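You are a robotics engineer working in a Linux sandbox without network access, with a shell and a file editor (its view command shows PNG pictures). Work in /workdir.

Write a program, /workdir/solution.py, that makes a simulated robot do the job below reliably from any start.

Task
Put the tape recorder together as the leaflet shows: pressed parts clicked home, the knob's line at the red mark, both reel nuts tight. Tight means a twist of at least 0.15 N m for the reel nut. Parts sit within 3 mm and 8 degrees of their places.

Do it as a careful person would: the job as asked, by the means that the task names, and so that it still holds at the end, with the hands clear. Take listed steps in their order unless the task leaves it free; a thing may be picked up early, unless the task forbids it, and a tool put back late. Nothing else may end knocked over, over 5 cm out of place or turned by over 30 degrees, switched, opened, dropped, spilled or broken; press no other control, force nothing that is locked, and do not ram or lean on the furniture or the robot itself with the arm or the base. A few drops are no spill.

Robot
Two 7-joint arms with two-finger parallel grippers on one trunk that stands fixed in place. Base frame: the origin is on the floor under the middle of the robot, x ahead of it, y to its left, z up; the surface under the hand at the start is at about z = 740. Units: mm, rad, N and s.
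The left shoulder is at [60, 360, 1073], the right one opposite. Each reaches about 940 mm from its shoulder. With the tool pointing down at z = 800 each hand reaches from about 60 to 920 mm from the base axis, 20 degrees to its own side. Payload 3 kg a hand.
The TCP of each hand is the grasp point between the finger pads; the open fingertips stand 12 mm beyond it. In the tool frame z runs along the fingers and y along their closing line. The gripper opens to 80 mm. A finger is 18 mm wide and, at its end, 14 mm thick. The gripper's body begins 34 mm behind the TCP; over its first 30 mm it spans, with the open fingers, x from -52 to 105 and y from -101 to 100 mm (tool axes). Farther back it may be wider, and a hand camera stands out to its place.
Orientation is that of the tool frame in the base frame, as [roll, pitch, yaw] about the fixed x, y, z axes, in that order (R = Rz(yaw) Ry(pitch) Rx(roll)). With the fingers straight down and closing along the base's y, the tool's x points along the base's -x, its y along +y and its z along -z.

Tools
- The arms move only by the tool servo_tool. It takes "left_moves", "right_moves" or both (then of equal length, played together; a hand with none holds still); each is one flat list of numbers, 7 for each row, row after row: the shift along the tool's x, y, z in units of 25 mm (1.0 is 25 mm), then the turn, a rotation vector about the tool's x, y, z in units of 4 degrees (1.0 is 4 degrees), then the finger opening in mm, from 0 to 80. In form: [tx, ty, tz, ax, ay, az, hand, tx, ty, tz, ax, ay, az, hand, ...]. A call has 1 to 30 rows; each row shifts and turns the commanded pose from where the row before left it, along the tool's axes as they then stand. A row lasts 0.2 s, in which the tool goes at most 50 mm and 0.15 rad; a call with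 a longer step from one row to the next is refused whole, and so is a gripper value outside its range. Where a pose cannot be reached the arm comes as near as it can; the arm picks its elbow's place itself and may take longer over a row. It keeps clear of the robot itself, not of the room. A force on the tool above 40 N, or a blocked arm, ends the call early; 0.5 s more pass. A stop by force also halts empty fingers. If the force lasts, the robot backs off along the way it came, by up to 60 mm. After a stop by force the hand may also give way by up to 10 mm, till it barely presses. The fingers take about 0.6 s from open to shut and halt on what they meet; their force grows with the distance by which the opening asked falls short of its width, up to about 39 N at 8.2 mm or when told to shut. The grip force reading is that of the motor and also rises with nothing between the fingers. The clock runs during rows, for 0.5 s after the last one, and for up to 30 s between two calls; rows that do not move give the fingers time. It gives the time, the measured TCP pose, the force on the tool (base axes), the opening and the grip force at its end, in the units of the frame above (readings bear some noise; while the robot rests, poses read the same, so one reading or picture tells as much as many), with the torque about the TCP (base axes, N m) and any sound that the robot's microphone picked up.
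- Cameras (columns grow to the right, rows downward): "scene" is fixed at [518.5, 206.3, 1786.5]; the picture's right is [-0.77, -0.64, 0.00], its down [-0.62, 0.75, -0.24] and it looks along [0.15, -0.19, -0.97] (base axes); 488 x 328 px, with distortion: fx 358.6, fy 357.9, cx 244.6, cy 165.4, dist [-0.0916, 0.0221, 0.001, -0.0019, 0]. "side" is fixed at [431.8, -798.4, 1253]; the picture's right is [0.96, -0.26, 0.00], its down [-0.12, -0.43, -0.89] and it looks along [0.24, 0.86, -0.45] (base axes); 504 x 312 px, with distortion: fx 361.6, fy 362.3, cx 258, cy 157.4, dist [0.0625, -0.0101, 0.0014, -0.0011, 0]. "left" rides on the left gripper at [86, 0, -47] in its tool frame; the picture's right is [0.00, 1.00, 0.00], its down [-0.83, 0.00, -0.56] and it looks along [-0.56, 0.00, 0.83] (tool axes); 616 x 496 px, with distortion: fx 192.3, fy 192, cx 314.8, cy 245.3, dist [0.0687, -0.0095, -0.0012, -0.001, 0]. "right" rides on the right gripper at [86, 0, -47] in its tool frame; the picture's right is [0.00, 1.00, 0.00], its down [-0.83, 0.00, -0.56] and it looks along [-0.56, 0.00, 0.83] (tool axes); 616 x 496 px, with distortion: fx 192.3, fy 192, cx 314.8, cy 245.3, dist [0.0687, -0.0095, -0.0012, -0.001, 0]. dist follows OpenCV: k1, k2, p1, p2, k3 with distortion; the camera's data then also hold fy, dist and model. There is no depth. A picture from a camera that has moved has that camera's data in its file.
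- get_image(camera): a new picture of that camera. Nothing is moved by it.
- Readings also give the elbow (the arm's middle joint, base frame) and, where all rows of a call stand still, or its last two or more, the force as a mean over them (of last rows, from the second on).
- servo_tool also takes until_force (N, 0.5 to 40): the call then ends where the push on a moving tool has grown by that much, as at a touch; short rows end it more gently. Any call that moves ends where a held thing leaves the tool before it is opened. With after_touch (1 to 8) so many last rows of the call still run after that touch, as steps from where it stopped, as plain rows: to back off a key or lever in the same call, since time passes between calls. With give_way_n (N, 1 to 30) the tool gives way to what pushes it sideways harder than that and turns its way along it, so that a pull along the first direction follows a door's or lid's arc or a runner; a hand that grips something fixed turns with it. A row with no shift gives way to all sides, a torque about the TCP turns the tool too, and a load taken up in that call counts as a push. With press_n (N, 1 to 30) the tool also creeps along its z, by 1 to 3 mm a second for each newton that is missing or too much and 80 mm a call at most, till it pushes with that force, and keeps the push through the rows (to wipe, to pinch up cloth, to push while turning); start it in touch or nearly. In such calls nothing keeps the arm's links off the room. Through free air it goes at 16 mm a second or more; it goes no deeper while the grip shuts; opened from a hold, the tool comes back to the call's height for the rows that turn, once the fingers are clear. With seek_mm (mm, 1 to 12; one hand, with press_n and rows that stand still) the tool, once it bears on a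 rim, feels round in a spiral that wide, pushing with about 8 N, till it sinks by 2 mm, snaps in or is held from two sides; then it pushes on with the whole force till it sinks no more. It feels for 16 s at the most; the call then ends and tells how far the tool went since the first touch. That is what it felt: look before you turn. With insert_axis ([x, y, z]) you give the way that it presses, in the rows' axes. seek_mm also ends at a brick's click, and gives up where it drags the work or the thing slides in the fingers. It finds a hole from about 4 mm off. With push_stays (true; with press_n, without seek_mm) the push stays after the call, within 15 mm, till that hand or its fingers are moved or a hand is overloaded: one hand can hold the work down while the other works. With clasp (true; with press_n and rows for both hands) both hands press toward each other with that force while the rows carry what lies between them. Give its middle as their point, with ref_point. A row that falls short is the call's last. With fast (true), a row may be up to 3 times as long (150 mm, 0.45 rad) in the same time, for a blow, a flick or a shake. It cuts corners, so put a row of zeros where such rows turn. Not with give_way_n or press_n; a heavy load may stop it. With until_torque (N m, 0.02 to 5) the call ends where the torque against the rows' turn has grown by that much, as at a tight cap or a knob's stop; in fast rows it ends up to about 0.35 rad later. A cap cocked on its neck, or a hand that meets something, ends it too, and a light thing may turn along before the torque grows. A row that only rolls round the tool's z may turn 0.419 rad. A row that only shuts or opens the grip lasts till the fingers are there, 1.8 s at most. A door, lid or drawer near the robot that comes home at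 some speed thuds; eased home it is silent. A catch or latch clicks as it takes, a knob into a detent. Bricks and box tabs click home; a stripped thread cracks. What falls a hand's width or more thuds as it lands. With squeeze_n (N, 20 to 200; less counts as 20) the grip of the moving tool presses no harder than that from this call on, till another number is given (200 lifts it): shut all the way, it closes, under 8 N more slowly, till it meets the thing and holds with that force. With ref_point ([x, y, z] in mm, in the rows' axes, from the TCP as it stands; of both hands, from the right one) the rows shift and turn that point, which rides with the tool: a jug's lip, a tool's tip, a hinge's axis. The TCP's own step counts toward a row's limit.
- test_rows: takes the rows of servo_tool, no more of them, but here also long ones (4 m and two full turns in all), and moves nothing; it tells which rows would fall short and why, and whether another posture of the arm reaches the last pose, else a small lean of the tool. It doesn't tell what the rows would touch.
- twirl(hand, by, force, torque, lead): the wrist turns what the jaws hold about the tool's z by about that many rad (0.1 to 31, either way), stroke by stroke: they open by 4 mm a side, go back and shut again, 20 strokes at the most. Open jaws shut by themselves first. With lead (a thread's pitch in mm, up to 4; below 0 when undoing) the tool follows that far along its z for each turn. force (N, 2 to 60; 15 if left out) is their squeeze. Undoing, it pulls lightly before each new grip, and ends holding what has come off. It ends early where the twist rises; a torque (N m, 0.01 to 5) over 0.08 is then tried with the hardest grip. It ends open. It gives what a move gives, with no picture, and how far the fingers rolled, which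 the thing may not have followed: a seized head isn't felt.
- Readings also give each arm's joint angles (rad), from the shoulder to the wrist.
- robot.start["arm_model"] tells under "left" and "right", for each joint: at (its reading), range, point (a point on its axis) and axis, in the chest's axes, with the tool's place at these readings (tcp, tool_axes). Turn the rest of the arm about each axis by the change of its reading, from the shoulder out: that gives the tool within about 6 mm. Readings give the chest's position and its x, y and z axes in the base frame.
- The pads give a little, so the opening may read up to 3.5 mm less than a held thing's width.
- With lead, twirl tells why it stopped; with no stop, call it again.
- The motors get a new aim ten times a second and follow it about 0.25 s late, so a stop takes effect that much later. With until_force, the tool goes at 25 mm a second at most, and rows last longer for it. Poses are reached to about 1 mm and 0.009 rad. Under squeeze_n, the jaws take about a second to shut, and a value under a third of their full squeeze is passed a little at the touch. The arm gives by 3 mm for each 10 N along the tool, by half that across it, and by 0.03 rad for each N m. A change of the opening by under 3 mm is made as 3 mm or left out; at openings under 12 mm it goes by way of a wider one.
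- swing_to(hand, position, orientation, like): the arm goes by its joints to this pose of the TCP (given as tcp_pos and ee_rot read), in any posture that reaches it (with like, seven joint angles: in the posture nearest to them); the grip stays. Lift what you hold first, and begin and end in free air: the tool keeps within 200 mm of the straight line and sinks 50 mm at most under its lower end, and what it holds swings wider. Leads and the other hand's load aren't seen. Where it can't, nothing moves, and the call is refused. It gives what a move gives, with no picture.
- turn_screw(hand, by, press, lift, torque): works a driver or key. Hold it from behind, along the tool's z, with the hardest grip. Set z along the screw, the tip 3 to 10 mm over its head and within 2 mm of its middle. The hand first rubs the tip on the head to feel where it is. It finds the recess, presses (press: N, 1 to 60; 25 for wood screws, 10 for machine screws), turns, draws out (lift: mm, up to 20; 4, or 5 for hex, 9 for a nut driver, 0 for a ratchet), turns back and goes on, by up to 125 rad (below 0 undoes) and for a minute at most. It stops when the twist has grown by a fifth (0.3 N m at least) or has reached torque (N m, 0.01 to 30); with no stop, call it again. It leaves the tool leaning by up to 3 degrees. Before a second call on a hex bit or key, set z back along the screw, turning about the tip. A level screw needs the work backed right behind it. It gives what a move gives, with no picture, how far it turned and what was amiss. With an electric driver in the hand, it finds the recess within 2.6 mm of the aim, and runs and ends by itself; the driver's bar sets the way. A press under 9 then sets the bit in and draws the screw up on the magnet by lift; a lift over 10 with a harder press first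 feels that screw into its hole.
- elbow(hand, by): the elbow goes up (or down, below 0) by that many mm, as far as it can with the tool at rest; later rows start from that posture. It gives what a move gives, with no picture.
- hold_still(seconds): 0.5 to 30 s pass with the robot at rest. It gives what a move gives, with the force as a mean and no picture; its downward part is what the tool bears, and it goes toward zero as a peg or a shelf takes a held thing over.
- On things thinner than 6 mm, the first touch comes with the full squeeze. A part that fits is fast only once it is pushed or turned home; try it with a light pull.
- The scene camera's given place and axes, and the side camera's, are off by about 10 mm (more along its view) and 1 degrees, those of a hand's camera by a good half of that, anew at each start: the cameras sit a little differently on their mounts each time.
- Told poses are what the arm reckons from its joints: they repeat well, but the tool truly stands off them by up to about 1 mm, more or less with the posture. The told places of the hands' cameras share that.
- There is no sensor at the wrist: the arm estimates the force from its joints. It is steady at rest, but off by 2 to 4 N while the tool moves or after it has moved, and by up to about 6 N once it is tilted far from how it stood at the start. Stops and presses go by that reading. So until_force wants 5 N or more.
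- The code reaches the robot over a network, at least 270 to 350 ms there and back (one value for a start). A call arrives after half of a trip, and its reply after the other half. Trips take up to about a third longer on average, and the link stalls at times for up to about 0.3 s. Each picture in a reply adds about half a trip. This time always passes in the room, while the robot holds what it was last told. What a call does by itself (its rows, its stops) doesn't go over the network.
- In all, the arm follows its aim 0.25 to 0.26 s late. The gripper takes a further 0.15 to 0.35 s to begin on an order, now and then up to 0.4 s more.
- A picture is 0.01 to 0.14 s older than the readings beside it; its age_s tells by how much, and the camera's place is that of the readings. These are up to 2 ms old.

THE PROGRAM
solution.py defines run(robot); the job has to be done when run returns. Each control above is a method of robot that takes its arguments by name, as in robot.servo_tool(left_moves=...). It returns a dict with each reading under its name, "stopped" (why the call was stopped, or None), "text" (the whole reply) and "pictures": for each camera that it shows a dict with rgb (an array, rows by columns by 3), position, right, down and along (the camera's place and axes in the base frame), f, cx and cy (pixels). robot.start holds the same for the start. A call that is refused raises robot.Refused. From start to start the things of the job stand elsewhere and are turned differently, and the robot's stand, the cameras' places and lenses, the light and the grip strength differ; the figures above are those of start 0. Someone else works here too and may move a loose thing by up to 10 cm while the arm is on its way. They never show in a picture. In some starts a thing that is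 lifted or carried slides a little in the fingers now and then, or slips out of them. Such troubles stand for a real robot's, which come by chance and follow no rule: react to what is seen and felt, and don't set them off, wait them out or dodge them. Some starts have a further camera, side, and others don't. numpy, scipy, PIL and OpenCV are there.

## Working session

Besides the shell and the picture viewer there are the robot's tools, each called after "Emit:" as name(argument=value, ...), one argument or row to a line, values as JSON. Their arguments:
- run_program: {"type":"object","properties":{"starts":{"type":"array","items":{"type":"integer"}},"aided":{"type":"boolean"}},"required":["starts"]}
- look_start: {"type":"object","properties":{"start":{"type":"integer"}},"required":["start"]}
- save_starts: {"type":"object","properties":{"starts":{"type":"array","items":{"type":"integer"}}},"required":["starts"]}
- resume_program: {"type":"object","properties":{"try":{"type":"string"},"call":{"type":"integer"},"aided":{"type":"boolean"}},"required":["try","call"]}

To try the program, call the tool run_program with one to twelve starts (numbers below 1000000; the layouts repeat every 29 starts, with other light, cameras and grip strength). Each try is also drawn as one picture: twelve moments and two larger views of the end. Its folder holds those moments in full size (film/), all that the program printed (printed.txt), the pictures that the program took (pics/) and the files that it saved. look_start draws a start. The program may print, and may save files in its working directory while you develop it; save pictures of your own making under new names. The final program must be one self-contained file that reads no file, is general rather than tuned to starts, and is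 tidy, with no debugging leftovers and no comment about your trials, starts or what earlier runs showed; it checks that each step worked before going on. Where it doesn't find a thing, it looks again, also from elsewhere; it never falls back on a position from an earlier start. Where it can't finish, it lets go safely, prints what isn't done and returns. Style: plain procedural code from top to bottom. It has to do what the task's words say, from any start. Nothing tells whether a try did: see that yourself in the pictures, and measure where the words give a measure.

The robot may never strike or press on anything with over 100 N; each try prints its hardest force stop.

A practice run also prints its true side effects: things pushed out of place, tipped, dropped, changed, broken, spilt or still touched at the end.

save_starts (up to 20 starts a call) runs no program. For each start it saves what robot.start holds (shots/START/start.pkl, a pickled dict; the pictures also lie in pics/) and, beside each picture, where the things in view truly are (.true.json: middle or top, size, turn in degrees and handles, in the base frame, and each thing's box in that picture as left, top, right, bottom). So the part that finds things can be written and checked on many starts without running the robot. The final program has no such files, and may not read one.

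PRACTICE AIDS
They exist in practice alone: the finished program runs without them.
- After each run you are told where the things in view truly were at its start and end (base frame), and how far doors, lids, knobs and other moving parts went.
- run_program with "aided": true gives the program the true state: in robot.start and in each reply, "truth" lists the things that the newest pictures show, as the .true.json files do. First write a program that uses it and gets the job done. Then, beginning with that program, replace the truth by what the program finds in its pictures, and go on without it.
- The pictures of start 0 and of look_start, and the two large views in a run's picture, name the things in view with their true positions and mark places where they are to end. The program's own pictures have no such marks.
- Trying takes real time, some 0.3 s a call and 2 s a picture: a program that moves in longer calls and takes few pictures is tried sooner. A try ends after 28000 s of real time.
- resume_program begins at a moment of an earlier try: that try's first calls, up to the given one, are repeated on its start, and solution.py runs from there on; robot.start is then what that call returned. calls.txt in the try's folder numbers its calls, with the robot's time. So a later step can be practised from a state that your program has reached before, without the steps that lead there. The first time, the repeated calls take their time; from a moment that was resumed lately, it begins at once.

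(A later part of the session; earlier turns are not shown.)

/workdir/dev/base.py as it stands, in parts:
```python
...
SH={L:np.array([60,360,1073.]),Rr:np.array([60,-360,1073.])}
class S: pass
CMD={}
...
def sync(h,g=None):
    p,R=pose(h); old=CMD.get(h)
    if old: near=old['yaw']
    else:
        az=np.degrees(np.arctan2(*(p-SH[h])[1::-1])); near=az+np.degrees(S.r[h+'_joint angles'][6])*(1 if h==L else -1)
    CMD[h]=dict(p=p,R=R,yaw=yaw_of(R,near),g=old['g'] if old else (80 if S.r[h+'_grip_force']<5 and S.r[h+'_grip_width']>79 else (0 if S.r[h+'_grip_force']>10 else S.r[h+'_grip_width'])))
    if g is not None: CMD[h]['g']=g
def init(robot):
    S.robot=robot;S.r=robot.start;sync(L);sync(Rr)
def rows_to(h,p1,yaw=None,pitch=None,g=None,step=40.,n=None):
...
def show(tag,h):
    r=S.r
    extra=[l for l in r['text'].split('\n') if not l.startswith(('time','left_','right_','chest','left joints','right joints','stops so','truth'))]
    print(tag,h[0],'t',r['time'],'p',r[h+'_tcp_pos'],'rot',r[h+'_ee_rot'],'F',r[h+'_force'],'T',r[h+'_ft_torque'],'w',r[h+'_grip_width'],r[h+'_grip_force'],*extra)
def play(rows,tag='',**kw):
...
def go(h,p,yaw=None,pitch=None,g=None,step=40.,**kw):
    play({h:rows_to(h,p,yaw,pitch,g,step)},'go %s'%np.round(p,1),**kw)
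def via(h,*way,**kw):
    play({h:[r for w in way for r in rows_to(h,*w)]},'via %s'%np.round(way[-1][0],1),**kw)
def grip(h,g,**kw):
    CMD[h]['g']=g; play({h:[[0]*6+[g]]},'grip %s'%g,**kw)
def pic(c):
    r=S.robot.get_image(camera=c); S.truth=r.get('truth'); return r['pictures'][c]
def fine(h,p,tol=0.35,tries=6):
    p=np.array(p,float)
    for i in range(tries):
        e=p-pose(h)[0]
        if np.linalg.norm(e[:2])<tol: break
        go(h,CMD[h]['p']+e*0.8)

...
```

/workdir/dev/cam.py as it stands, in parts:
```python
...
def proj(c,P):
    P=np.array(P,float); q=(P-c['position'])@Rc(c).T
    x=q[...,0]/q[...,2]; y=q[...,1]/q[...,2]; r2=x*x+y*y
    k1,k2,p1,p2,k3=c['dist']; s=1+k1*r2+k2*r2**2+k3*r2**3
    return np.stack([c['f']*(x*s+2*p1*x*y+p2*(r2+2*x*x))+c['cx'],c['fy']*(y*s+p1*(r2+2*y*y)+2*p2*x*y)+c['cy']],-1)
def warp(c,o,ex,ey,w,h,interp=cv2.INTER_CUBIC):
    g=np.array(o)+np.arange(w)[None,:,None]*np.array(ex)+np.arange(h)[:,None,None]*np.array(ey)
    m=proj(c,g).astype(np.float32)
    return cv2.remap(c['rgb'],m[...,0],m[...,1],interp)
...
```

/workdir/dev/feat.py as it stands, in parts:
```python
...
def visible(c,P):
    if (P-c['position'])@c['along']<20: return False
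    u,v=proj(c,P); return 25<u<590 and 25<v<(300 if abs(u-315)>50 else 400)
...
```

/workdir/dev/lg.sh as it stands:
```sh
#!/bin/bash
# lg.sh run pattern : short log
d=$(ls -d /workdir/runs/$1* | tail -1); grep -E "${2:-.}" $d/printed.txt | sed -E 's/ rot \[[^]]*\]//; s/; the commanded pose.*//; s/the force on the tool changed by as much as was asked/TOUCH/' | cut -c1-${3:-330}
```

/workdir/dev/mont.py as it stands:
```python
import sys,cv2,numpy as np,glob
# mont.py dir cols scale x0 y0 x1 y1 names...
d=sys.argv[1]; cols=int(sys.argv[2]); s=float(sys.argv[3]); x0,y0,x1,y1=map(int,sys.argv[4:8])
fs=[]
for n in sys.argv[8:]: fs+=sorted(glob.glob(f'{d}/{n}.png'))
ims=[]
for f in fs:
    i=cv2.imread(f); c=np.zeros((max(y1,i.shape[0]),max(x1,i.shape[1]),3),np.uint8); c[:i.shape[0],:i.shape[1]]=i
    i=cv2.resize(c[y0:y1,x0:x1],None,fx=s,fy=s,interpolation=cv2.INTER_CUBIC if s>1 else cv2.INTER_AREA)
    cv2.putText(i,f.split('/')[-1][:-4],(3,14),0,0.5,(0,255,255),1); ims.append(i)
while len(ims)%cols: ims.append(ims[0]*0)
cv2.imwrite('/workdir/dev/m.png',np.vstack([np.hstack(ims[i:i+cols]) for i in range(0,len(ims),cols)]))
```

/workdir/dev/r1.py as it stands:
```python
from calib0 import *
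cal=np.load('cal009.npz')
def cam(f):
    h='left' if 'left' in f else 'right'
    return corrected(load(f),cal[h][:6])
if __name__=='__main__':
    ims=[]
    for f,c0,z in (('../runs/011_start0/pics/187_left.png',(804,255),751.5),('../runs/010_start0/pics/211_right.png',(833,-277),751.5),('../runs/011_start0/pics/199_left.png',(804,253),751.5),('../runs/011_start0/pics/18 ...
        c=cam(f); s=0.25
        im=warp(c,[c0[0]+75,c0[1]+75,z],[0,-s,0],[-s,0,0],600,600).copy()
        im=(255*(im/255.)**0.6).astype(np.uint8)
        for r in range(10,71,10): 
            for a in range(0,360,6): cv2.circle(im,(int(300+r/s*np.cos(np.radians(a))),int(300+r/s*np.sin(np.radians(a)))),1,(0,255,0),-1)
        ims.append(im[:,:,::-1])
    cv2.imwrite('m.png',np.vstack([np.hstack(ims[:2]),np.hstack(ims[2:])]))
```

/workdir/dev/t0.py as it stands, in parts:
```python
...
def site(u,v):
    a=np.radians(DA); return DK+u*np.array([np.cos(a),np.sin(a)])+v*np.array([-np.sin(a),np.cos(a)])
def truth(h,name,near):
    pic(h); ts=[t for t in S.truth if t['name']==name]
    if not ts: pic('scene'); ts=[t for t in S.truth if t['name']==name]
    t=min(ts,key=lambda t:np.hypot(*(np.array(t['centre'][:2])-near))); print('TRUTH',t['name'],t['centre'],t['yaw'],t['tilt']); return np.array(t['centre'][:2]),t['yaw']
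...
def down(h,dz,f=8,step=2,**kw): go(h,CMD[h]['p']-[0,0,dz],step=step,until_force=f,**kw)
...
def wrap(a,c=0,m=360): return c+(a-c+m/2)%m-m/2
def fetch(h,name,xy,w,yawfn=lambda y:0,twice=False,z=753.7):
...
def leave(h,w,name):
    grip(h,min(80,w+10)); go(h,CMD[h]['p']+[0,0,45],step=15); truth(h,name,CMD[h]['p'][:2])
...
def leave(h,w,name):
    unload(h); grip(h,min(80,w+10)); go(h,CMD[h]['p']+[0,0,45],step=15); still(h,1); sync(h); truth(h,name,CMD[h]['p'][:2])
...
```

```bash
cd /workdir && dev/lg.sh 015 "press|TRUTH|stopped|grip 0|reach" 200
```

```text
TRUTH pinch roller [558.0, 324.0, 747.0] -41.0 0
TRUTH pinch roller [558.0, 324.0, 747.0] -41.0 0
grip 0 l t 402.7 p [557.9, 324.1, 754.4] F [1.2, -1.6, 0.2] T [0.13, -0.12, -0.01] w 26.6 39.0
go [663.2 -52.7 821.2] l t 415.4 p [663.1, -52.1, 826.3] F [1.8, -0.6, 1.2] T [0.09, -0.26, -0.03] w 26.6 38.7 stopped in row 28 (left hand): TOUCH
press 8 l t 417.3 p [663.1, -52.2, 826.2] F [1.4, -0.8, 7.6] T [0.17, -0.22, -0.02] w 26.6 40.1
press 20 l t 419.1 p [663.2, -52.2, 826.2] F [-3.7, 2.8, 19.7] T [0.29, -0.13, 0.0] w 26.6 39.0
TRUTH pinch roller [663.0, -52.0, 819.0] -43.0 0
TRUTH guide roller [685.0, 209.0, 747.0] 65.0 0
TRUTH guide roller [685.0, 209.0, 747.0] 65.0 0
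grip 0 l t 439.1 p [685.0, 209.1, 754.2] F [2.0, -1.2, 1.6] T [0.07, -0.06, 0.08] w 16.8 38.9
go [ 685.6 -112.6  822. ] l t 451.2 p [686.1, -112.6, 826.4] F [1.8, -1.3, 1.9] T [0.16, -0.29, 0.09] w 16.8 39.1 stopped in row 28 (left hand): TOUCH
press 8 l t 453.0 p [686.0, -112.6, 826.4] F [1.6, -1.4, 7.8] T [0.13, -0.24, 0.08] w 16.8 38.6
press 20 l t 454.9 p [686.2, -112.8, 826.3] F [-4.7, 3.1, 20.6] T [0.21, -0.22, 0.1] w 16.8 39.0
TRUTH guide roller [686.0, -113.0, 819.0] 153.0 0
TRUTH guide roller [560.0, 240.0, 747.0] -150.0 0
TRUTH guide roller [560.0, 240.0, 747.0] -150.0 0
grip 0 l t 479.0 p [560.7, 240.1, 753.7] F [2.6, -1.6, 1.4] T [-0.04, -0.2, -0.14] w 16.8 38.6
go [691.2 123.3 822. ] l t 486.6 p [691.5, 123.6, 839.8] F [1.3, -1.4, 2.0] T [0.13, -0.13, -0.01] w 16.8 39.5 stopped in row 14 (left hand): TOUCH
press 8 l t 488.4 p [692.4, 123.2, 836.4] F [5.3, -3.2, 2.6] T [0.34, -0.17, 0.05] w 16.8 38.2
press 20 l t 490.3 p [692.3, 123.3, 825.3] F [-2.3, 0.3, 18.2] T [0.16, 0.07, 0.15] w 16.8 38.8
TRUTH guide roller [691.0, 123.0, 819.0] -138.0 0
TRUTH roller cap [687.0, -301.0, 746.0] -9.0 0
TRUTH roller cap [687.0, -301.0, 746.0] -9.0 0
grip 0 r t 508.9 p [687.0, -301.4, 752.6] F [0.2, 0.2, 1.2] T [-0.09, 0.22, 0.11] w 12.9 38.9
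go [663.1 -52.  836. ] r t 517.4 p [663.4, -52.1, 840.5] F [-0.1, -0.4, 1.5] T [0.0, 0.1, 0.1] w 12.9 38.8 stopped in row 16 (right hand): TOUCH
press 8 r t 519.3 p [663.6, -52.0, 840.3] F [-3.1, -2.3, 7.8] T [0.07, 0.13, 0.09] w 12.9 38.8
press 14 r t 521.2 p [663.1, -52.3, 839.5] F [-6.7, -3.2, 12.4] T [0.0, -0.07, 0.13] w 12.9 38.9 heard: snap
press 20 r t 523.1 p [663.1, -52.2, 839.5] F [-9.7, -4.9, 19.8] T [-0.02, -0.05, 0.16] w 12.9 39.2
TRUTH roller cap [663.0, -52.0, 833.0] -11.0 0
TRUTH roller cap [691.0, -346.0, 746.0] 77.0 0
TRUTH roller cap [691.0, -346.0, 746.0] 77.0 0
grip 0 r t 545.5 p [690.9, -345.8, 753.5] F [-0.1, -1.6, 1.6] T [0.1, 0.11, -0.02] w 12.9 39.4
go [ 685.6 -112.6  836. ] r t 553.7 p [685.6, -112.8, 841.7] F [-0.1, 0.1, 2.1] T [-0.1, 0.2, 0.05] w 12.9 39.0 stopped in row 15 (right hand): TOUCH
press 8 r t 555.5 p [685.8, -112.6, 841.5] F [-2.8, -0.9, 9.4] T [-0.13, 0.3, 0.04] w 12.9 38.7
press 14 r t 557.4 p [685.4, -112.7, 840.5] F [-5.2, -0.5, 13.2] T [-0.24, 0.18, 0.04] w 12.9 38.7 heard: snap
press 20 r t 559.3 p [685.6, -112.7, 840.4] F [-8.7, -2.5, 20.2] T [-0.26, 0.19, 0.07] w 12.9 39.1
TRUTH roller cap [686.0, -113.0, 833.0] 76.0 0
TRUTH roller cap [587.0, -330.0, 746.0] 179.0 0
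TRUTH roller cap [587.0, -330.0, 746.0] 179.0 0
grip 0 r t 575.3 p [586.9, -330.1, 752.7] F [-1.8, -0.1, 0.3] T [0.04, -0.06, 0.01] w 13.2 38.9
go [690.8 123.9 834.2] r t 587.9 p [691.5, 123.6, 840.9] F [-1.0, 1.3, 0.1] T [-0.17, 0.05, 0.0] w 13.2 38.9 stopped in row 15 (right hand): TOUCH
press 8 r t 589.8 p [691.8, 123.8, 840.6] F [-4.9, -2.2, 7.5] T [-0.15, 0.06, 0.01] w 13.2 39.2
press 14 r t 591.7 p [691.3, 123.2, 839.5] F [-7.9, -5.8, 14.7] T [-0.12, 0.14, 0.05] w 13.2 39.3 heard: snap
press 20 r t 593.6 p [691.4, 123.2, 839.5] F [-11.0, -8.1, 21.0] T [-0.17, 0.16, 0.06] w 13.2 38.3
TRUTH roller cap [691.0, 123.0, 833.0] 178.0 0
TRUTH reel platter [703.0, -215.0, 745.0] -100.0 0
TRUTH reel platter [703.0, -215.0, 745.0] -100.0 0
grip 0 r t 615.7 p [703.2, -215.1, 753.8] F [-0.3, 0.7, 1.8] T [-0.08, 0.13, 0.1] w 52.1 39.0
press 8 r t 632.2 p [778.7, -68.7, 825.9] F [-3.2, -0.9, 8.9] T [0.07, 0.2, 0.15] w 52.1 39.1
press 14 r t 634.1 p [778.7, -68.7, 825.9] F [-6.4, -2.2, 13.9] T [0.04, 0.21, 0.14] w 52.1 39.2
press 20 r t 636.0 p [778.8, -68.7, 825.8] F [-10.5, -4.6, 19.6] T [0.16, 0.11, 0.28] w 52.1 38.9
TRUTH reel platter [779.0, -69.0, 817.0] 167.0 0
```

```bash
cd /workdir/dev && cat > r3.py <<'EOF'
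from r1 import *
import sys
fs=sorted(glob.glob('../runs/015_start0/pics/*.png')); ims=[]
for f in fs:
    if 'left' not in f and 'right' not in f: continue
    c=cam(f); P=np.array([656.5,84,830.]); d=P-c['position']
    if d@c['along']<0.5*np.linalg.norm(d): continue
    p=proj(c,P)
    if not(20<p[0]<600 and 20<p[1]<330): continue
    s=0.3; im=warp(c,P+[24,24,0],[0,-s,0],[-s,0,0],160,160).copy(); im=(255*(im/255.)**0.6).astype(np.uint8)[:,:,::-1].copy()
    cv2.putText(im,f.split('/')[-1][:-4],(2,12),0,0.45,(0,255,255),1); ims.append(im)
while len(ims)%7: ims.append(ims[0]*0)
cv2.imwrite('m.png',np.vstack([np.hstack(ims[i:i+7]) for i in range(0,len(ims),7)]))
EOF
python3 r3.py; ./lg.sh 015 . 130 | sed -n 1,12p
```

```text
go [ 620 -300  950] r t 393.3 p [620.3, -300.2, 949.6] F [-0.3, 1.6, 1.4] T [-0.29, 0.1, -0.01] w 31.9 0.0
via [558. 324. 890.] l t 395.2 p [558.0, 324.5, 890.2] F [1.1, -1.6, 1.5] T [0.33, -0.24, 0.24] w 42.0 0.1
TRUTH pinch roller [558.0, 324.0, 747.0] -41.0 0
via [558. 324. 782.] l t 397.3 p [558.0, 323.8, 782.7] F [-0.7, -1.2, 1.3] T [0.11, -0.44, -0.07] w 42.0 0.1
TRUTH pinch roller [558.0, 324.0, 747.0] -41.0 0
go [558.  324.  753.7] l t 400.1 p [557.1, 324.8, 753.5] F [2.0, -1.9, -0.3] T [0.22, -0.14, -0.01] w 42.0 0.1
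go [558.7 323.4 753.9] l t 401.2 p [557.9, 324.1, 754.6] F [1.4, -1.5, 0.1] T [0.1, -0.09, 0.0] w 42.0 0.0
grip 0 l t 402.7 p [557.9, 324.1, 754.4] F [1.2, -1.6, 0.2] T [0.13, -0.12, -0.01] w 26.6 39.0
via [663.1 -52.  850. ] l t 407.2 p [662.9, -51.2, 851.0] F [1.2, -1.7, 0.7] T [0.12, -0.12, 0.02] w 26.6 38.9
go [663.2 -52.7 849.2] l t 408.3 p [663.1, -51.8, 849.3] F [1.2, -1.3, -0.5] T [0.06, -0.13, 0.0] w 26.6 39.2
go [663.2 -52.7 821.2] l t 415.4 p [663.1, -52.1, 826.3] F [1.8, -0.6, 1.2] T [0.09, -0.26, -0.03] w 26.6 38.7 stopped in row 28 (
press 8 l t 417.3 p [663.1, -52.2, 826.2] F [1.4, -0.8, 7.6] T [0.17, -0.22, -0.02] w 26.6 40.1
```

View /workdir/dev/m.png

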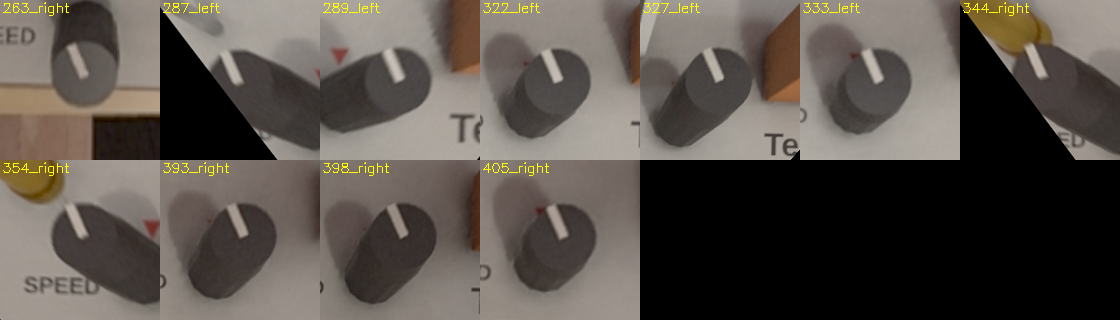

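```bash
cd /workdir/dev && ls ../runs/015_start0/pics | grep png | tr '\n' ' '; echo;  ls ../runs/014_start0/pics | grep png | tr '\n' ' '; cd ..; mkdir -p dev/tmp; for f in runs/014_start0/pics/2[3-6]*_right.png; do cp $f dev/tmp/a_$(basename $f); done; cp runs/015_start0/pics/263_right.png dev/tmp/b_263_right.png; python3 dev/mont.py dev/tmp 4 1.5 215 215 415 400 "a_*" "b_*"; rm dev/tmp/*
```

```text
263_right.png 267_left.png 269_left.png 275_left.png 280_left.png 287_left.png 289_left.png 291_left.png 297_left.png 301_left.png 308_left.png 310_left.png 312_left.png 322_left.png 327_left.png 333_left.png 336_right.png 338_right.png 344_right.png 349_right.png 354_right.png 356_right.png 358_right.png 369_right.png 374_right.png 380_right.png 383_right.png 385_right.png 393_right.png 398_right.png 405_right.png 407_right.png 409_right.png 416_right.png 423_right.png 429_right.png 
177_left.png 180_left.png 182_left.png 197_left.png 205_left.png 212_left.png 214_left.png 216_left.png 223_left.png 229_left.png 236_left.png 239_right.png 241_right.png 248_right.png 256_right.png 262_right.png 
```

View /workdir/dev/m.png

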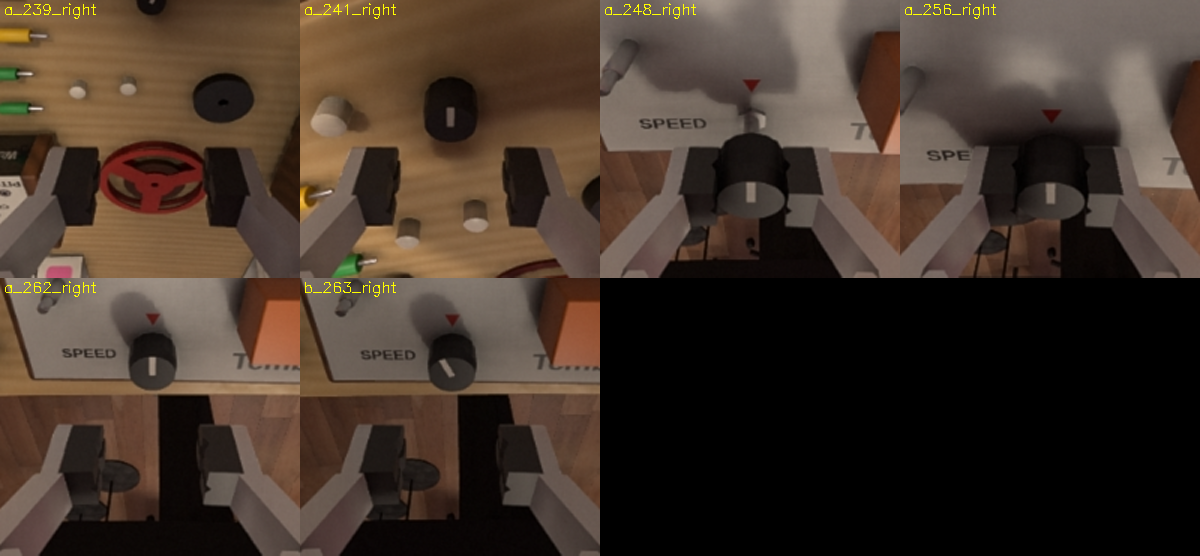

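```bash
cd /workdir && tail -2 runs/015_start0/calls.txt; cat > dev/t1.py <<'EOF'
def dirv(a): return np.array([np.cos(np.radians(a)),np.sin(np.radians(a))])
def tw(h,**k):
    S.r=S.robot.twirl(hand=h,**k); show('twirl %s'%k,h); sync(h,S.r[h+'_grip_width'])
def run(robot):
    init(robot)
    go(Rr,[620,-300,950],0); h=L
    # knob turn test
    q=site(-78,-84); via(h,([*q,880],0,0,34),([*q,828],None,None,None,10)); fine(h,[*q,828],.5,3); grip(h,0); truth(h,'speed knob',q)
    go(h,CMD[h]['p'],-12,step=1,until_torque=0.3); truth(h,'speed knob',q); leave(h,22,'speed knob')
    go(h,[750,255,900],0,0,80); xy,y=truth(h,'empty reel',[804,255])
    for k in range(3):
        a=y+90+180; d=dirv(a); yaw=wrap(a-90,-90,180); q=xy+d*58
        via(h,([*q,850],yaw,0,20),([*q,782],)); xy2,y=truth(h,'empty reel',xy)
        if np.hypot(*(xy2-xy))<2: break
        xy=xy2
    go(h,[*q,760],step=10); fine(h,[*q,760],.5,3); down(h,6.3,6); grip(h,0); truth(h,'empty reel',xy)
    t=site(72,42); yaw2=yaw+wrap(DA-y); q2=t+dirv(DA-90)*58
    via(h,([*q,880],None,None,None,15),([*q2,880],yaw2),([*q2,864],None,None,None,8))
    xy,y=truth(h,'empty reel',t); q2=q2+(t-xy); fine(h,[*q2,864],.4,4); truth(h,'empty reel',t)
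    down(h,30,5,1); truth(h,'empty reel',t); leave(h,10,'empty reel')
    go(L,[620,300,950],0); h=Rr
    fetch(h,'reel nut',(581,-195),26); xy=CMD[h]['p'][:2]
    via(h,([*xy,880],None,None,None,25),([*t,880],0),([*t,862],None,None,None,8)); fine(h,[*t,862],.4,4); pic(h)
    down(h,20,6,1); truth(h,'reel nut',t)
    for k in range(3):
        tw(h,by=6.28,force=15,lead=1.25); truth(h,'reel nut',t)
EOF
cat dev/base.py dev/t0.py dev/t1.py > solution.py
```

```text
376 643.1 s servo_tool
377 643.7 s get_image
```

Emit:
resume_program(
  try="015_start0",
  call=377,
  aided=true,
)

```text
start 0: the program ran to its end; ended at 818 s after 64 calls; force stops 0; side effects: none; picture: runs/016_start0/film.png
truly, at the start (base frame, mm): tape recorder middle [866.0, 5.0, 792.0], turned -90.0 degrees; reel platter middle [691.0, -43.0, 745.0], turned -36.0 degrees; full reel middle [833.0, -277.0, 746.0], turned -97.0 degrees; guide roller middle [685.0, 209.0, 747.0], turned 65.0 degrees; reel platter middle [703.0, -215.0, 745.0], turned -100.0 degrees; empty reel middle [804.0, 255.0, 746.0], turned -88.0 degrees; guide roller middle [591.0, 158.0, 747.0], turned -150.0 degrees; pinch roller middle [558.0, 324.0, 747.0], turned -41.0 degrees; reel nut middle [607.0, 220.0, 748.0], turned 66.0 degrees; reel nut middle [581.0, -195.0, 748.0], turned 108.0 degrees; roller cap middle [687.0, -301.0, 746.0], turned -9.0 degrees; roller cap middle [691.0, -346.0, 746.0], turned 77.0 degrees; roller cap middle [710.0, 18.0, 746.0], turned 180.0 degrees; head block middle [691.0, 136.0, 749.0], turned 115.0 degrees; head cover middle [618.0, 30.0, 752.0], turned -6.0 degrees; speed knob middle [582.0, -42.0, 748.0], turned 68.0 degrees
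truly, at the end (base frame, mm): tape recorder middle [739.0, 4.0, 792.0], turned -91.0 degrees; reel platter middle [601.0, -44.0, 745.0], turned -46.0 degrees; full reel middle [833.0, -277.0, 746.0], turned -97.0 degrees; guide roller middle [686.0, -113.0, 819.0], turned 153.0 degrees; reel platter middle [779.0, -69.0, 817.0], turned 168.0 degrees; empty reel middle [789.0, 249.0, 746.0], turned -93.0 degrees; guide roller middle [691.0, 123.0, 819.0], turned -147.0 degrees; pinch roller middle [663.0, -52.0, 819.0], turned -43.0 degrees; reel nut middle [607.0, 220.0, 748.0], turned 66.0 degrees; reel nut middle [779.0, -69.0, 845.0], turned 108.0 degrees; roller cap middle [663.0, -52.0, 833.0], turned -11.0 degrees; roller cap middle [686.0, -113.0, 833.0], turned 76.0 degrees; roller cap middle [691.0, 123.0, 833.0], turned 178.0 degrees; head cover middle [681.0, 17.0, 824.0], turned -91.0 degrees; speed knob middle [657.0, 84.0, 822.0], turned -78.0 degrees; tall block middle [617.0, 432.0, 780.0], turned -92.0 degrees
195.7, 753.8] rot [3.14, 0.0, -3.142] F [-0.7, -0.2, 1.5] T [-0.04, 0.17, -0.03] w 39.8 0.1
go [ 581.9 -193.2  753.5] r t 711.6 p [581.1, -194.2, 753.9] rot [3.14, 0.002, -3.142] F [-0.5, 0.4, 1.4] T [-0.15, 0.32, -0.06] w 39.8 0.0
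go [ 581.8 -193.8  753.4] r t 712.8 p [581.8, -195.1, 753.8] rot [3.14, 0.0, -3.142] F [-0.8, 0.3, 1.4] T [-0.28, 0.18, -0.02] w 39.8 0.1
go [ 581.2 -193.7  753.3] r t 713.8 p [581.0, -195.6, 753.7] rot [3.14, 0.002, -3.142] F [-0.8, 0.5, 1.6] T [-0.06, 0.02, -0.02] w 39.8 0.0
go [ 581.2 -193.2  753.3] r t 714.9 p [580.2, -194.8, 753.7] rot [3.14, 0.002, -3.142] F [-1.1, 0.9, 0.9] T [-0.01, -0.1, 0.03] w 39.8 0.2
grip 0 r t 716.3 p [580.2, -194.9, 753.6] rot [3.14, 0.0, -3.142] F [-1.2, 0.9, 0.8] T [-0.02, -0.1, 0.03] w 24.1 38.7
via [778.7 -68.8 862. ] r t 720.2 p [778.1, -70.1, 861.4] rot [3.14, 0.0, -3.142] F [-1.5, -0.5, 0.8] T [0.05, 0.12, 0.0] w 24.1 38.6
go [779.2 -67.7 862.5] r t 721.3 p [778.9, -69.4, 862.6] rot [3.14, 0.0, -3.142] F [-0.6, -0.5, 1.1] T [0.1, -0.02, 0.07] w 24.1 39.3
go [779.  -67.2 862. ] r t 722.3 p [778.1, -68.5, 862.8] rot [3.14, 0.002, -3.142] F [-0.4, 0.3, 1.5] T [0.06, -0.07, 0.09] w 24.1 39.2
go [779.5 -67.4 861.4] r t 723.5 p [778.2, -68.9, 861.4] rot [3.14, 0.0, -3.142] F [-1.0, 1.3, 1.5] T [-0.03, -0.05, 0.12] w 24.1 38.6
go [779.9 -67.3 861.8] r t 724.5 p [779.0, -68.7, 862.1] rot [3.14, 0.002, -3.142] F [-1.6, -0.2, 0.3] T [0.07, -0.02, -0.03] w 24.1 39.0
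go [779.9 -67.3 841.8] r t 727.7 p [778.3, -68.8, 854.4] rot [3.14, 0.0, -3.142] F [-1.5, -0.2, 2.0] T [-0.07, -0.01, 0.08] w 24.4 38.6 stopped in row 9 (right hand): the force on the tool changed by as much as was asked; the commanded pose now lies on the row's line, as far along as the tool got
TRUTH reel nut [779.0, -69.0, 849.0] 107.0 0
twirl {'by': 6.28, 'force': 15, 'lead': 1.25} r t 757.0 p [778.9, -69.3, 853.3] rot [3.14, 0.002, -3.142] F [-1.3, 0.7, 1.5] T [-0.09, 0.01, -0.01] w 38.6 0.1 fingers rolled: 6.283 strokes: 3
TRUTH reel nut [779.0, -69.0, 848.0] 107.0 0
twirl {'by': 6.28, 'force': 15, 'lead': 1.25} r t 787.0 p [778.8, -69.0, 851.7] rot [-3.142, 0.005, -3.14] F [0.0, -0.5, 1.4] T [-0.06, 0.15, -0.03] w 38.6 0.1 fingers rolled: 6.283 strokes: 3
TRUTH reel nut [779.0, -69.0, 846.0] 107.0 0
twirl {'by': 6.28, 'force': 15, 'lead': 1.25} r t 817.7 p [778.1, -68.9, 850.6] rot [-3.14, 0.005, -3.129] F [-1.4, 0.4, 0.8] T [-0.02, 0.03, 0.08] w 38.6 0.0 fingers rolled: 6.283 strokes: 4
TRUTH reel nut [779.0, -69.0, 845.0] 108.0 0
```

```bash
cd /workdir && dev/lg.sh 016 . 330
```

```text
go [ 620 -300  950] r t 646.2 p [621.1, -298.4, 950.1] F [-1.7, 0.1, 0.9] T [0.0, -0.14, 0.0] w 63.8 0.0
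via [656.3  84.2 828. ] l t 649.5 p [655.7, 84.3, 828.0] F [-0.3, -1.4, 0.1] T [0.09, -0.34, 0.02] w 33.6 0.1
go [656.7  84.  828. ] l t 650.6 p [655.6, 84.2, 828.2] F [-0.3, -1.4, 0.0] T [0.08, -0.31, 0.0] w 33.6 0.0
go [657.2  84.  827.8] l t 651.7 p [657.1, 83.8, 828.2] F [0.0, -1.5, 0.4] T [0.0, -0.26, -0.03] w 33.6 0.1
go [656.6  84.3 827.7] l t 652.7 p [656.3, 83.8, 828.0] F [0.6, -1.3, 0.7] T [0.13, -0.17, 0.0] w 33.6 0.1
grip 0 l t 654.1 p [656.3, 83.9, 827.7] F [0.3, -1.2, 0.6] T [0.12, -0.2, -0.01] w 20.7 39.1
TRUTH speed knob [657.0, 84.0, 822.0] -66.0 0
go [656.6  84.3 827.7] l t 655.8 p [656.2, 83.7, 828.0] F [1.3, -1.3, 1.2] T [0.2, -0.13, 0.03] w 20.7 38.4
TRUTH speed knob [657.0, 84.0, 822.0] -78.0 0
grip 32 l t 657.7 p [656.3, 83.8, 827.9] F [1.3, -1.2, 1.3] T [0.19, -0.13, 0.05] w 31.6 0.1
go [656.2  83.7 873. ] l t 659.2 p [656.2, 84.4, 872.4] F [1.0, -2.0, -0.2] T [0.2, -0.22, 0.11] w 31.6 0.0
still l t 660.2 p [656.2, 84.2, 872.2] F [0.9, -1.9, 0.2] T [0.22, -0.23, 0.13] w 31.6 0.1
TRUTH speed knob [657.0, 84.0, 822.0] -78.0 0
go [750 255 900] l t 662.7 p [750.0, 255.6, 900.1] F [1.0, -2.2, 1.5] T [0.23, -0.16, -0.05] w 79.8 0.1
TRUTH empty reel [804.0, 255.0, 746.0] -88.0 0
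via [746. 253. 782.] l t 666.9 p [745.8, 252.7, 781.9] F [0.7, -2.2, 1.0] T [0.35, -0.19, 0.07] w 19.6 0.2
TRUTH empty reel [804.0, 255.0, 746.0] -88.0 0
go [746. 253. 760.] l t 669.0 p [746.0, 252.3, 759.7] F [0.1, -0.8, 1.1] T [-0.04, -0.07, 0.06] w 19.6 0.3
go [746.1 253.5 760.2] l t 670.1 p [745.5, 253.5, 760.3] F [0.9, -0.4, 0.1] T [-0.07, -0.16, -0.13] w 19.6 0.0
go [746.5 253.1 760. ] l t 671.1 p [746.0, 252.4, 759.9] F [1.1, -0.6, 0.2] T [-0.01, -0.14, 0.03] w 19.6 0.0
go [746.5 253.6 760.1] l t 672.2 p [746.1, 252.5, 760.1] F [1.1, -0.6, 0.2] T [0.0, -0.15, 0.03] w 19.6 0.1
go [746.5 253.6 753.8] l t 673.9 p [745.9, 253.2, 753.5] F [0.6, -2.2, 1.4] T [0.05, -0.05, 0.29] w 19.6 0.1
grip 0 l t 675.4 p [746.0, 253.2, 753.5] F [0.7, -2.3, 1.4] T [0.05, -0.05, 0.3] w 7.3 39.0
TRUTH empty reel [805.0, 251.0, 746.0] -92.0 0
via [720.7 -67.4 864. ] l t 677.9 p [745.2, 253.0, 838.9] F [0.6, -1.4, -0.6] T [0.11, -0.25, -0.05] w 0.0 30.1 stopped in row 7 (left hand): the held thing left the tool
TRUTH empty reel [789.0, 249.0, 746.0] -93.0 0
go [ 717.4 -257.5  859. ] l t 681.4 p [725.5, -95.4, 851.7] F [0.6, -1.4, 0.5] T [0.14, -0.13, 0.17] w 0.0 30.4 left hand out of reach, approached as far as the arm can: row 9 (row 9: the arm is stretched; short by 5.0 mm and 0.0 rad)
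go [ 713.4 -327.2  861.5] l t 682.8 p [723.9, -99.1, 853.1] F [0.4, -1.6, -0.7] T [0.02, -0.18, -0.16] w 0.0 30.4 left hand out of reach, approached as far as the arm can: row 1 (row 1: the arm is stretched; short by 35.0 mm and 0.0 rad)
go [ 713.1 -328.   861.8] l t 684.3 p [722.8, -100.8, 852.8] F [0.3, -1.4, 0.0] T [0.17, -0.34, -0.05] w 0.0 30.4 left hand out of reach, approached as far as the arm can: row 1 (row 1: the arm is stretched; short by 37.0 mm and 0.0 rad)
go [ 712.9 -328.3  861.8] l t 685.6 p [722.0, -102.2, 852.5] F [0.2, -1.5, -0.6] T [0.25, -0.31, 0.0] w 0.0 29.9 left hand out of reach, approached as far as the arm can: row 1 (row 1: the arm is stretched; short by 36.0 mm and 0.0 rad)
TRUTH empty reel [789.0, 249.0, 746.0] -93.0 0
go [ 722.  -102.2  822.5] l t 693.1 p [721.1, -101.6, 824.1] F [0.5, -2.0, 3.4] T [0.21, -0.12, 0.06] w 0.0 30.0
TRUTH empty reel [789.0, 249.0, 746.0] -93.0 0
grip 20 l t 695.1 p [721.5, -101.2, 824.2] F [4.7, -3.1, 3.1] T [0.23, -0.03, 0.18] w 19.6 0.1
go [ 721.1 -101.6  869.1] l t 696.6 p [722.5, -102.5, 867.5] F [1.9, -1.6, 0.0] T [0.17, -0.11, 0.06] w 19.9 0.1
still l t 697.7 p [722.4, -102.4, 867.6] F [1.5, -1.7, -0.1] T [0.19, -0.14, 0.08] w 19.9 0.0
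TRUTH empty reel [789.0, 249.0, 746.0] -93.0 0
go [620 300 950] l t 701.8 p [619.8, 299.5, 951.1] F [-0.2, -2.3, 1.2] T [0.2, -0.18, 0.06] w 19.9 0.0
via [ 581. -195.  890.] r t 704.5 p [580.3, -196.5, 889.6] F [-0.5, 0.1, 1.2] T [0.04, 0.17, -0.1] w 39.8 0.0
TRUTH reel nut [581.0, -195.0, 748.0] 108.0 0
via [ 581. -195.  782.] r t 706.6 p [580.2, -196.6, 782.7] F [0.3, 1.0, 1.2] T [-0.11, 0.15, 0.06] w 39.8 0.1
TRUTH reel nut [581.0, -195.0, 748.0] 108.0 0
go [ 581.  -195.   753.7] r t 708.5 p [580.2, -196.0, 753.7] F [-1.8, -0.4, 1.4] T [0.01, 0.17, 0.0] w 39.8 0.1
go [ 581.6 -194.2  753.7] r t 709.5 p [580.9, -195.6, 753.8] F [-0.7, -0.1, 1.5] T [-0.05, 0.17, -0.02] w 39.8 0.0
go [ 581.7 -193.7  753.6] r t 710.6 p [580.8, -195.7, 753.8] F [-0.7, -0.2, 1.5] T [-0.04, 0.17, -0.03] w 39.8 0.1
go [ 581.9 -193.2  753.5] r t 711.6 p [581.1, -194.2, 753.9] F [-0.5, 0.4, 1.4] T [-0.15, 0.32, -0.06] w 39.8 0.0
go [ 581.8 -193.8  753.4] r t 712.8 p [581.8, -195.1, 753.8] F [-0.8, 0.3, 1.4] T [-0.28, 0.18, -0.02] w 39.8 0.1
go [ 581.2 -193.7  753.3] r t 713.8 p [581.0, -195.6, 753.7] F [-0.8, 0.5, 1.6] T [-0.06, 0.02, -0.02] w 39.8 0.0
go [ 581.2 -193.2  753.3] r t 714.9 p [580.2, -194.8, 753.7] F [-1.1, 0.9, 0.9] T [-0.01, -0.1, 0.03] w 39.8 0.2
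grip 0 r t 716.3 p [580.2, -194.9, 753.6] F [-1.2, 0.9, 0.8] T [-0.02, -0.1, 0.03] w 24.1 38.7
via [778.7 -68.8 862. ] r t 720.2 p [778.1, -70.1, 861.4] F [-1.5, -0.5, 0.8] T [0.05, 0.12, 0.0] w 24.1 38.6
go [779.2 -67.7 862.5] r t 721.3 p [778.9, -69.4, 862.6] F [-0.6, -0.5, 1.1] T [0.1, -0.02, 0.07] w 24.1 39.3
go [779.  -67.2 862. ] r t 722.3 p [778.1, -68.5, 862.8] F [-0.4, 0.3, 1.5] T [0.06, -0.07, 0.09] w 24.1 39.2
go [779.5 -67.4 861.4] r t 723.5 p [778.2, -68.9, 861.4] F [-1.0, 1.3, 1.5] T [-0.03, -0.05, 0.12] w 24.1 38.6
go [779.9 -67.3 861.8] r t 724.5 p [779.0, -68.7, 862.1] F [-1.6, -0.2, 0.3] T [0.07, -0.02, -0.03] w 24.1 39.0
go [779.9 -67.3 841.8] r t 727.7 p [778.3, -68.8, 854.4] F [-1.5, -0.2, 2.0] T [-0.07, -0.01, 0.08] w 24.4 38.6 stopped in row 9 (right hand): TOUCH
TRUTH reel nut [779.0, -69.0, 849.0] 107.0 0
twirl {'by': 6.28, 'force': 15, 'lead': 1.25} r t 757.0 p [778.9, -69.3, 853.3] F [-1.3, 0.7, 1.5] T [-0.09, 0.01, -0.01] w 38.6 0.1 fingers rolled: 6.283 strokes: 3
TRUTH reel nut [779.0, -69.0, 848.0] 107.0 0
twirl {'by': 6.28, 'force': 15, 'lead': 1.25} r t 787.0 p [778.8, -69.0, 851.7] F [0.0, -0.5, 1.4] T [-0.06, 0.15, -0.03] w 38.6 0.1 fingers rolled: 6.283 strokes: 3
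TRUTH reel nut [779.0, -69.0, 846.0] 107.0 0
twirl {'by': 6.28, 'force': 15, 'lead': 1.25} r t 817.7 p [778.1, -68.9, 850.6] F [-1.4, 0.4, 0.8] T [-0.02, 0.03, 0.08] w 38.6 0.0 fingers rolled: 6.283 strokes: 4
TRUTH reel nut [779.0, -69.0, 845.0] 108.0 0
```

```bash
cd /workdir && cat > dev/t1.py <<'EOF'
import pickle
def run(robot):
    init(robot); log=[]
    ts={t['name']:t for t in robot.start.get('truth',[])}
    y0=ts['tape recorder']['centre'][1] if 'tape recorder' in ts else 0
    for x,y,z,yaw in ((620,230,960,0),(690,175,945,65),(750,230,950,0),(750,200,940,-60),(720,135,930,-115),(690,230,940,-170)):
        rows={}
        for h,s in ((L,1),(Rr,-1)):
            p=np.array([x,y0+s*y,z],float)
            while np.hypot(*(p-SH[h])[:2])>790: p[0]-=5
            rows[h]=rows_to(h,p,yaw*s,0,80,45)+[[0]*6+[80]]
        play(rows); r0=dict(S.r); a=pic(L); b=pic(Rr); r1=robot.hold_still(seconds=0.5)
        log.append(dict(r0=r0,r1=dict(r1),left={k:v for k,v in a.items() if k!='rgb'},right={k:v for k,v in b.items() if k!='rgb'}))
    pickle.dump(log,open('log.pkl','wb'))
    print(robot.test_rows(left_moves=[-10,0,0,0,0,0,80,20,0,0,0,0,0,80]))
EOF
cat dev/base.py dev/t1.py > solution.py
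```

```text
(no output)
```

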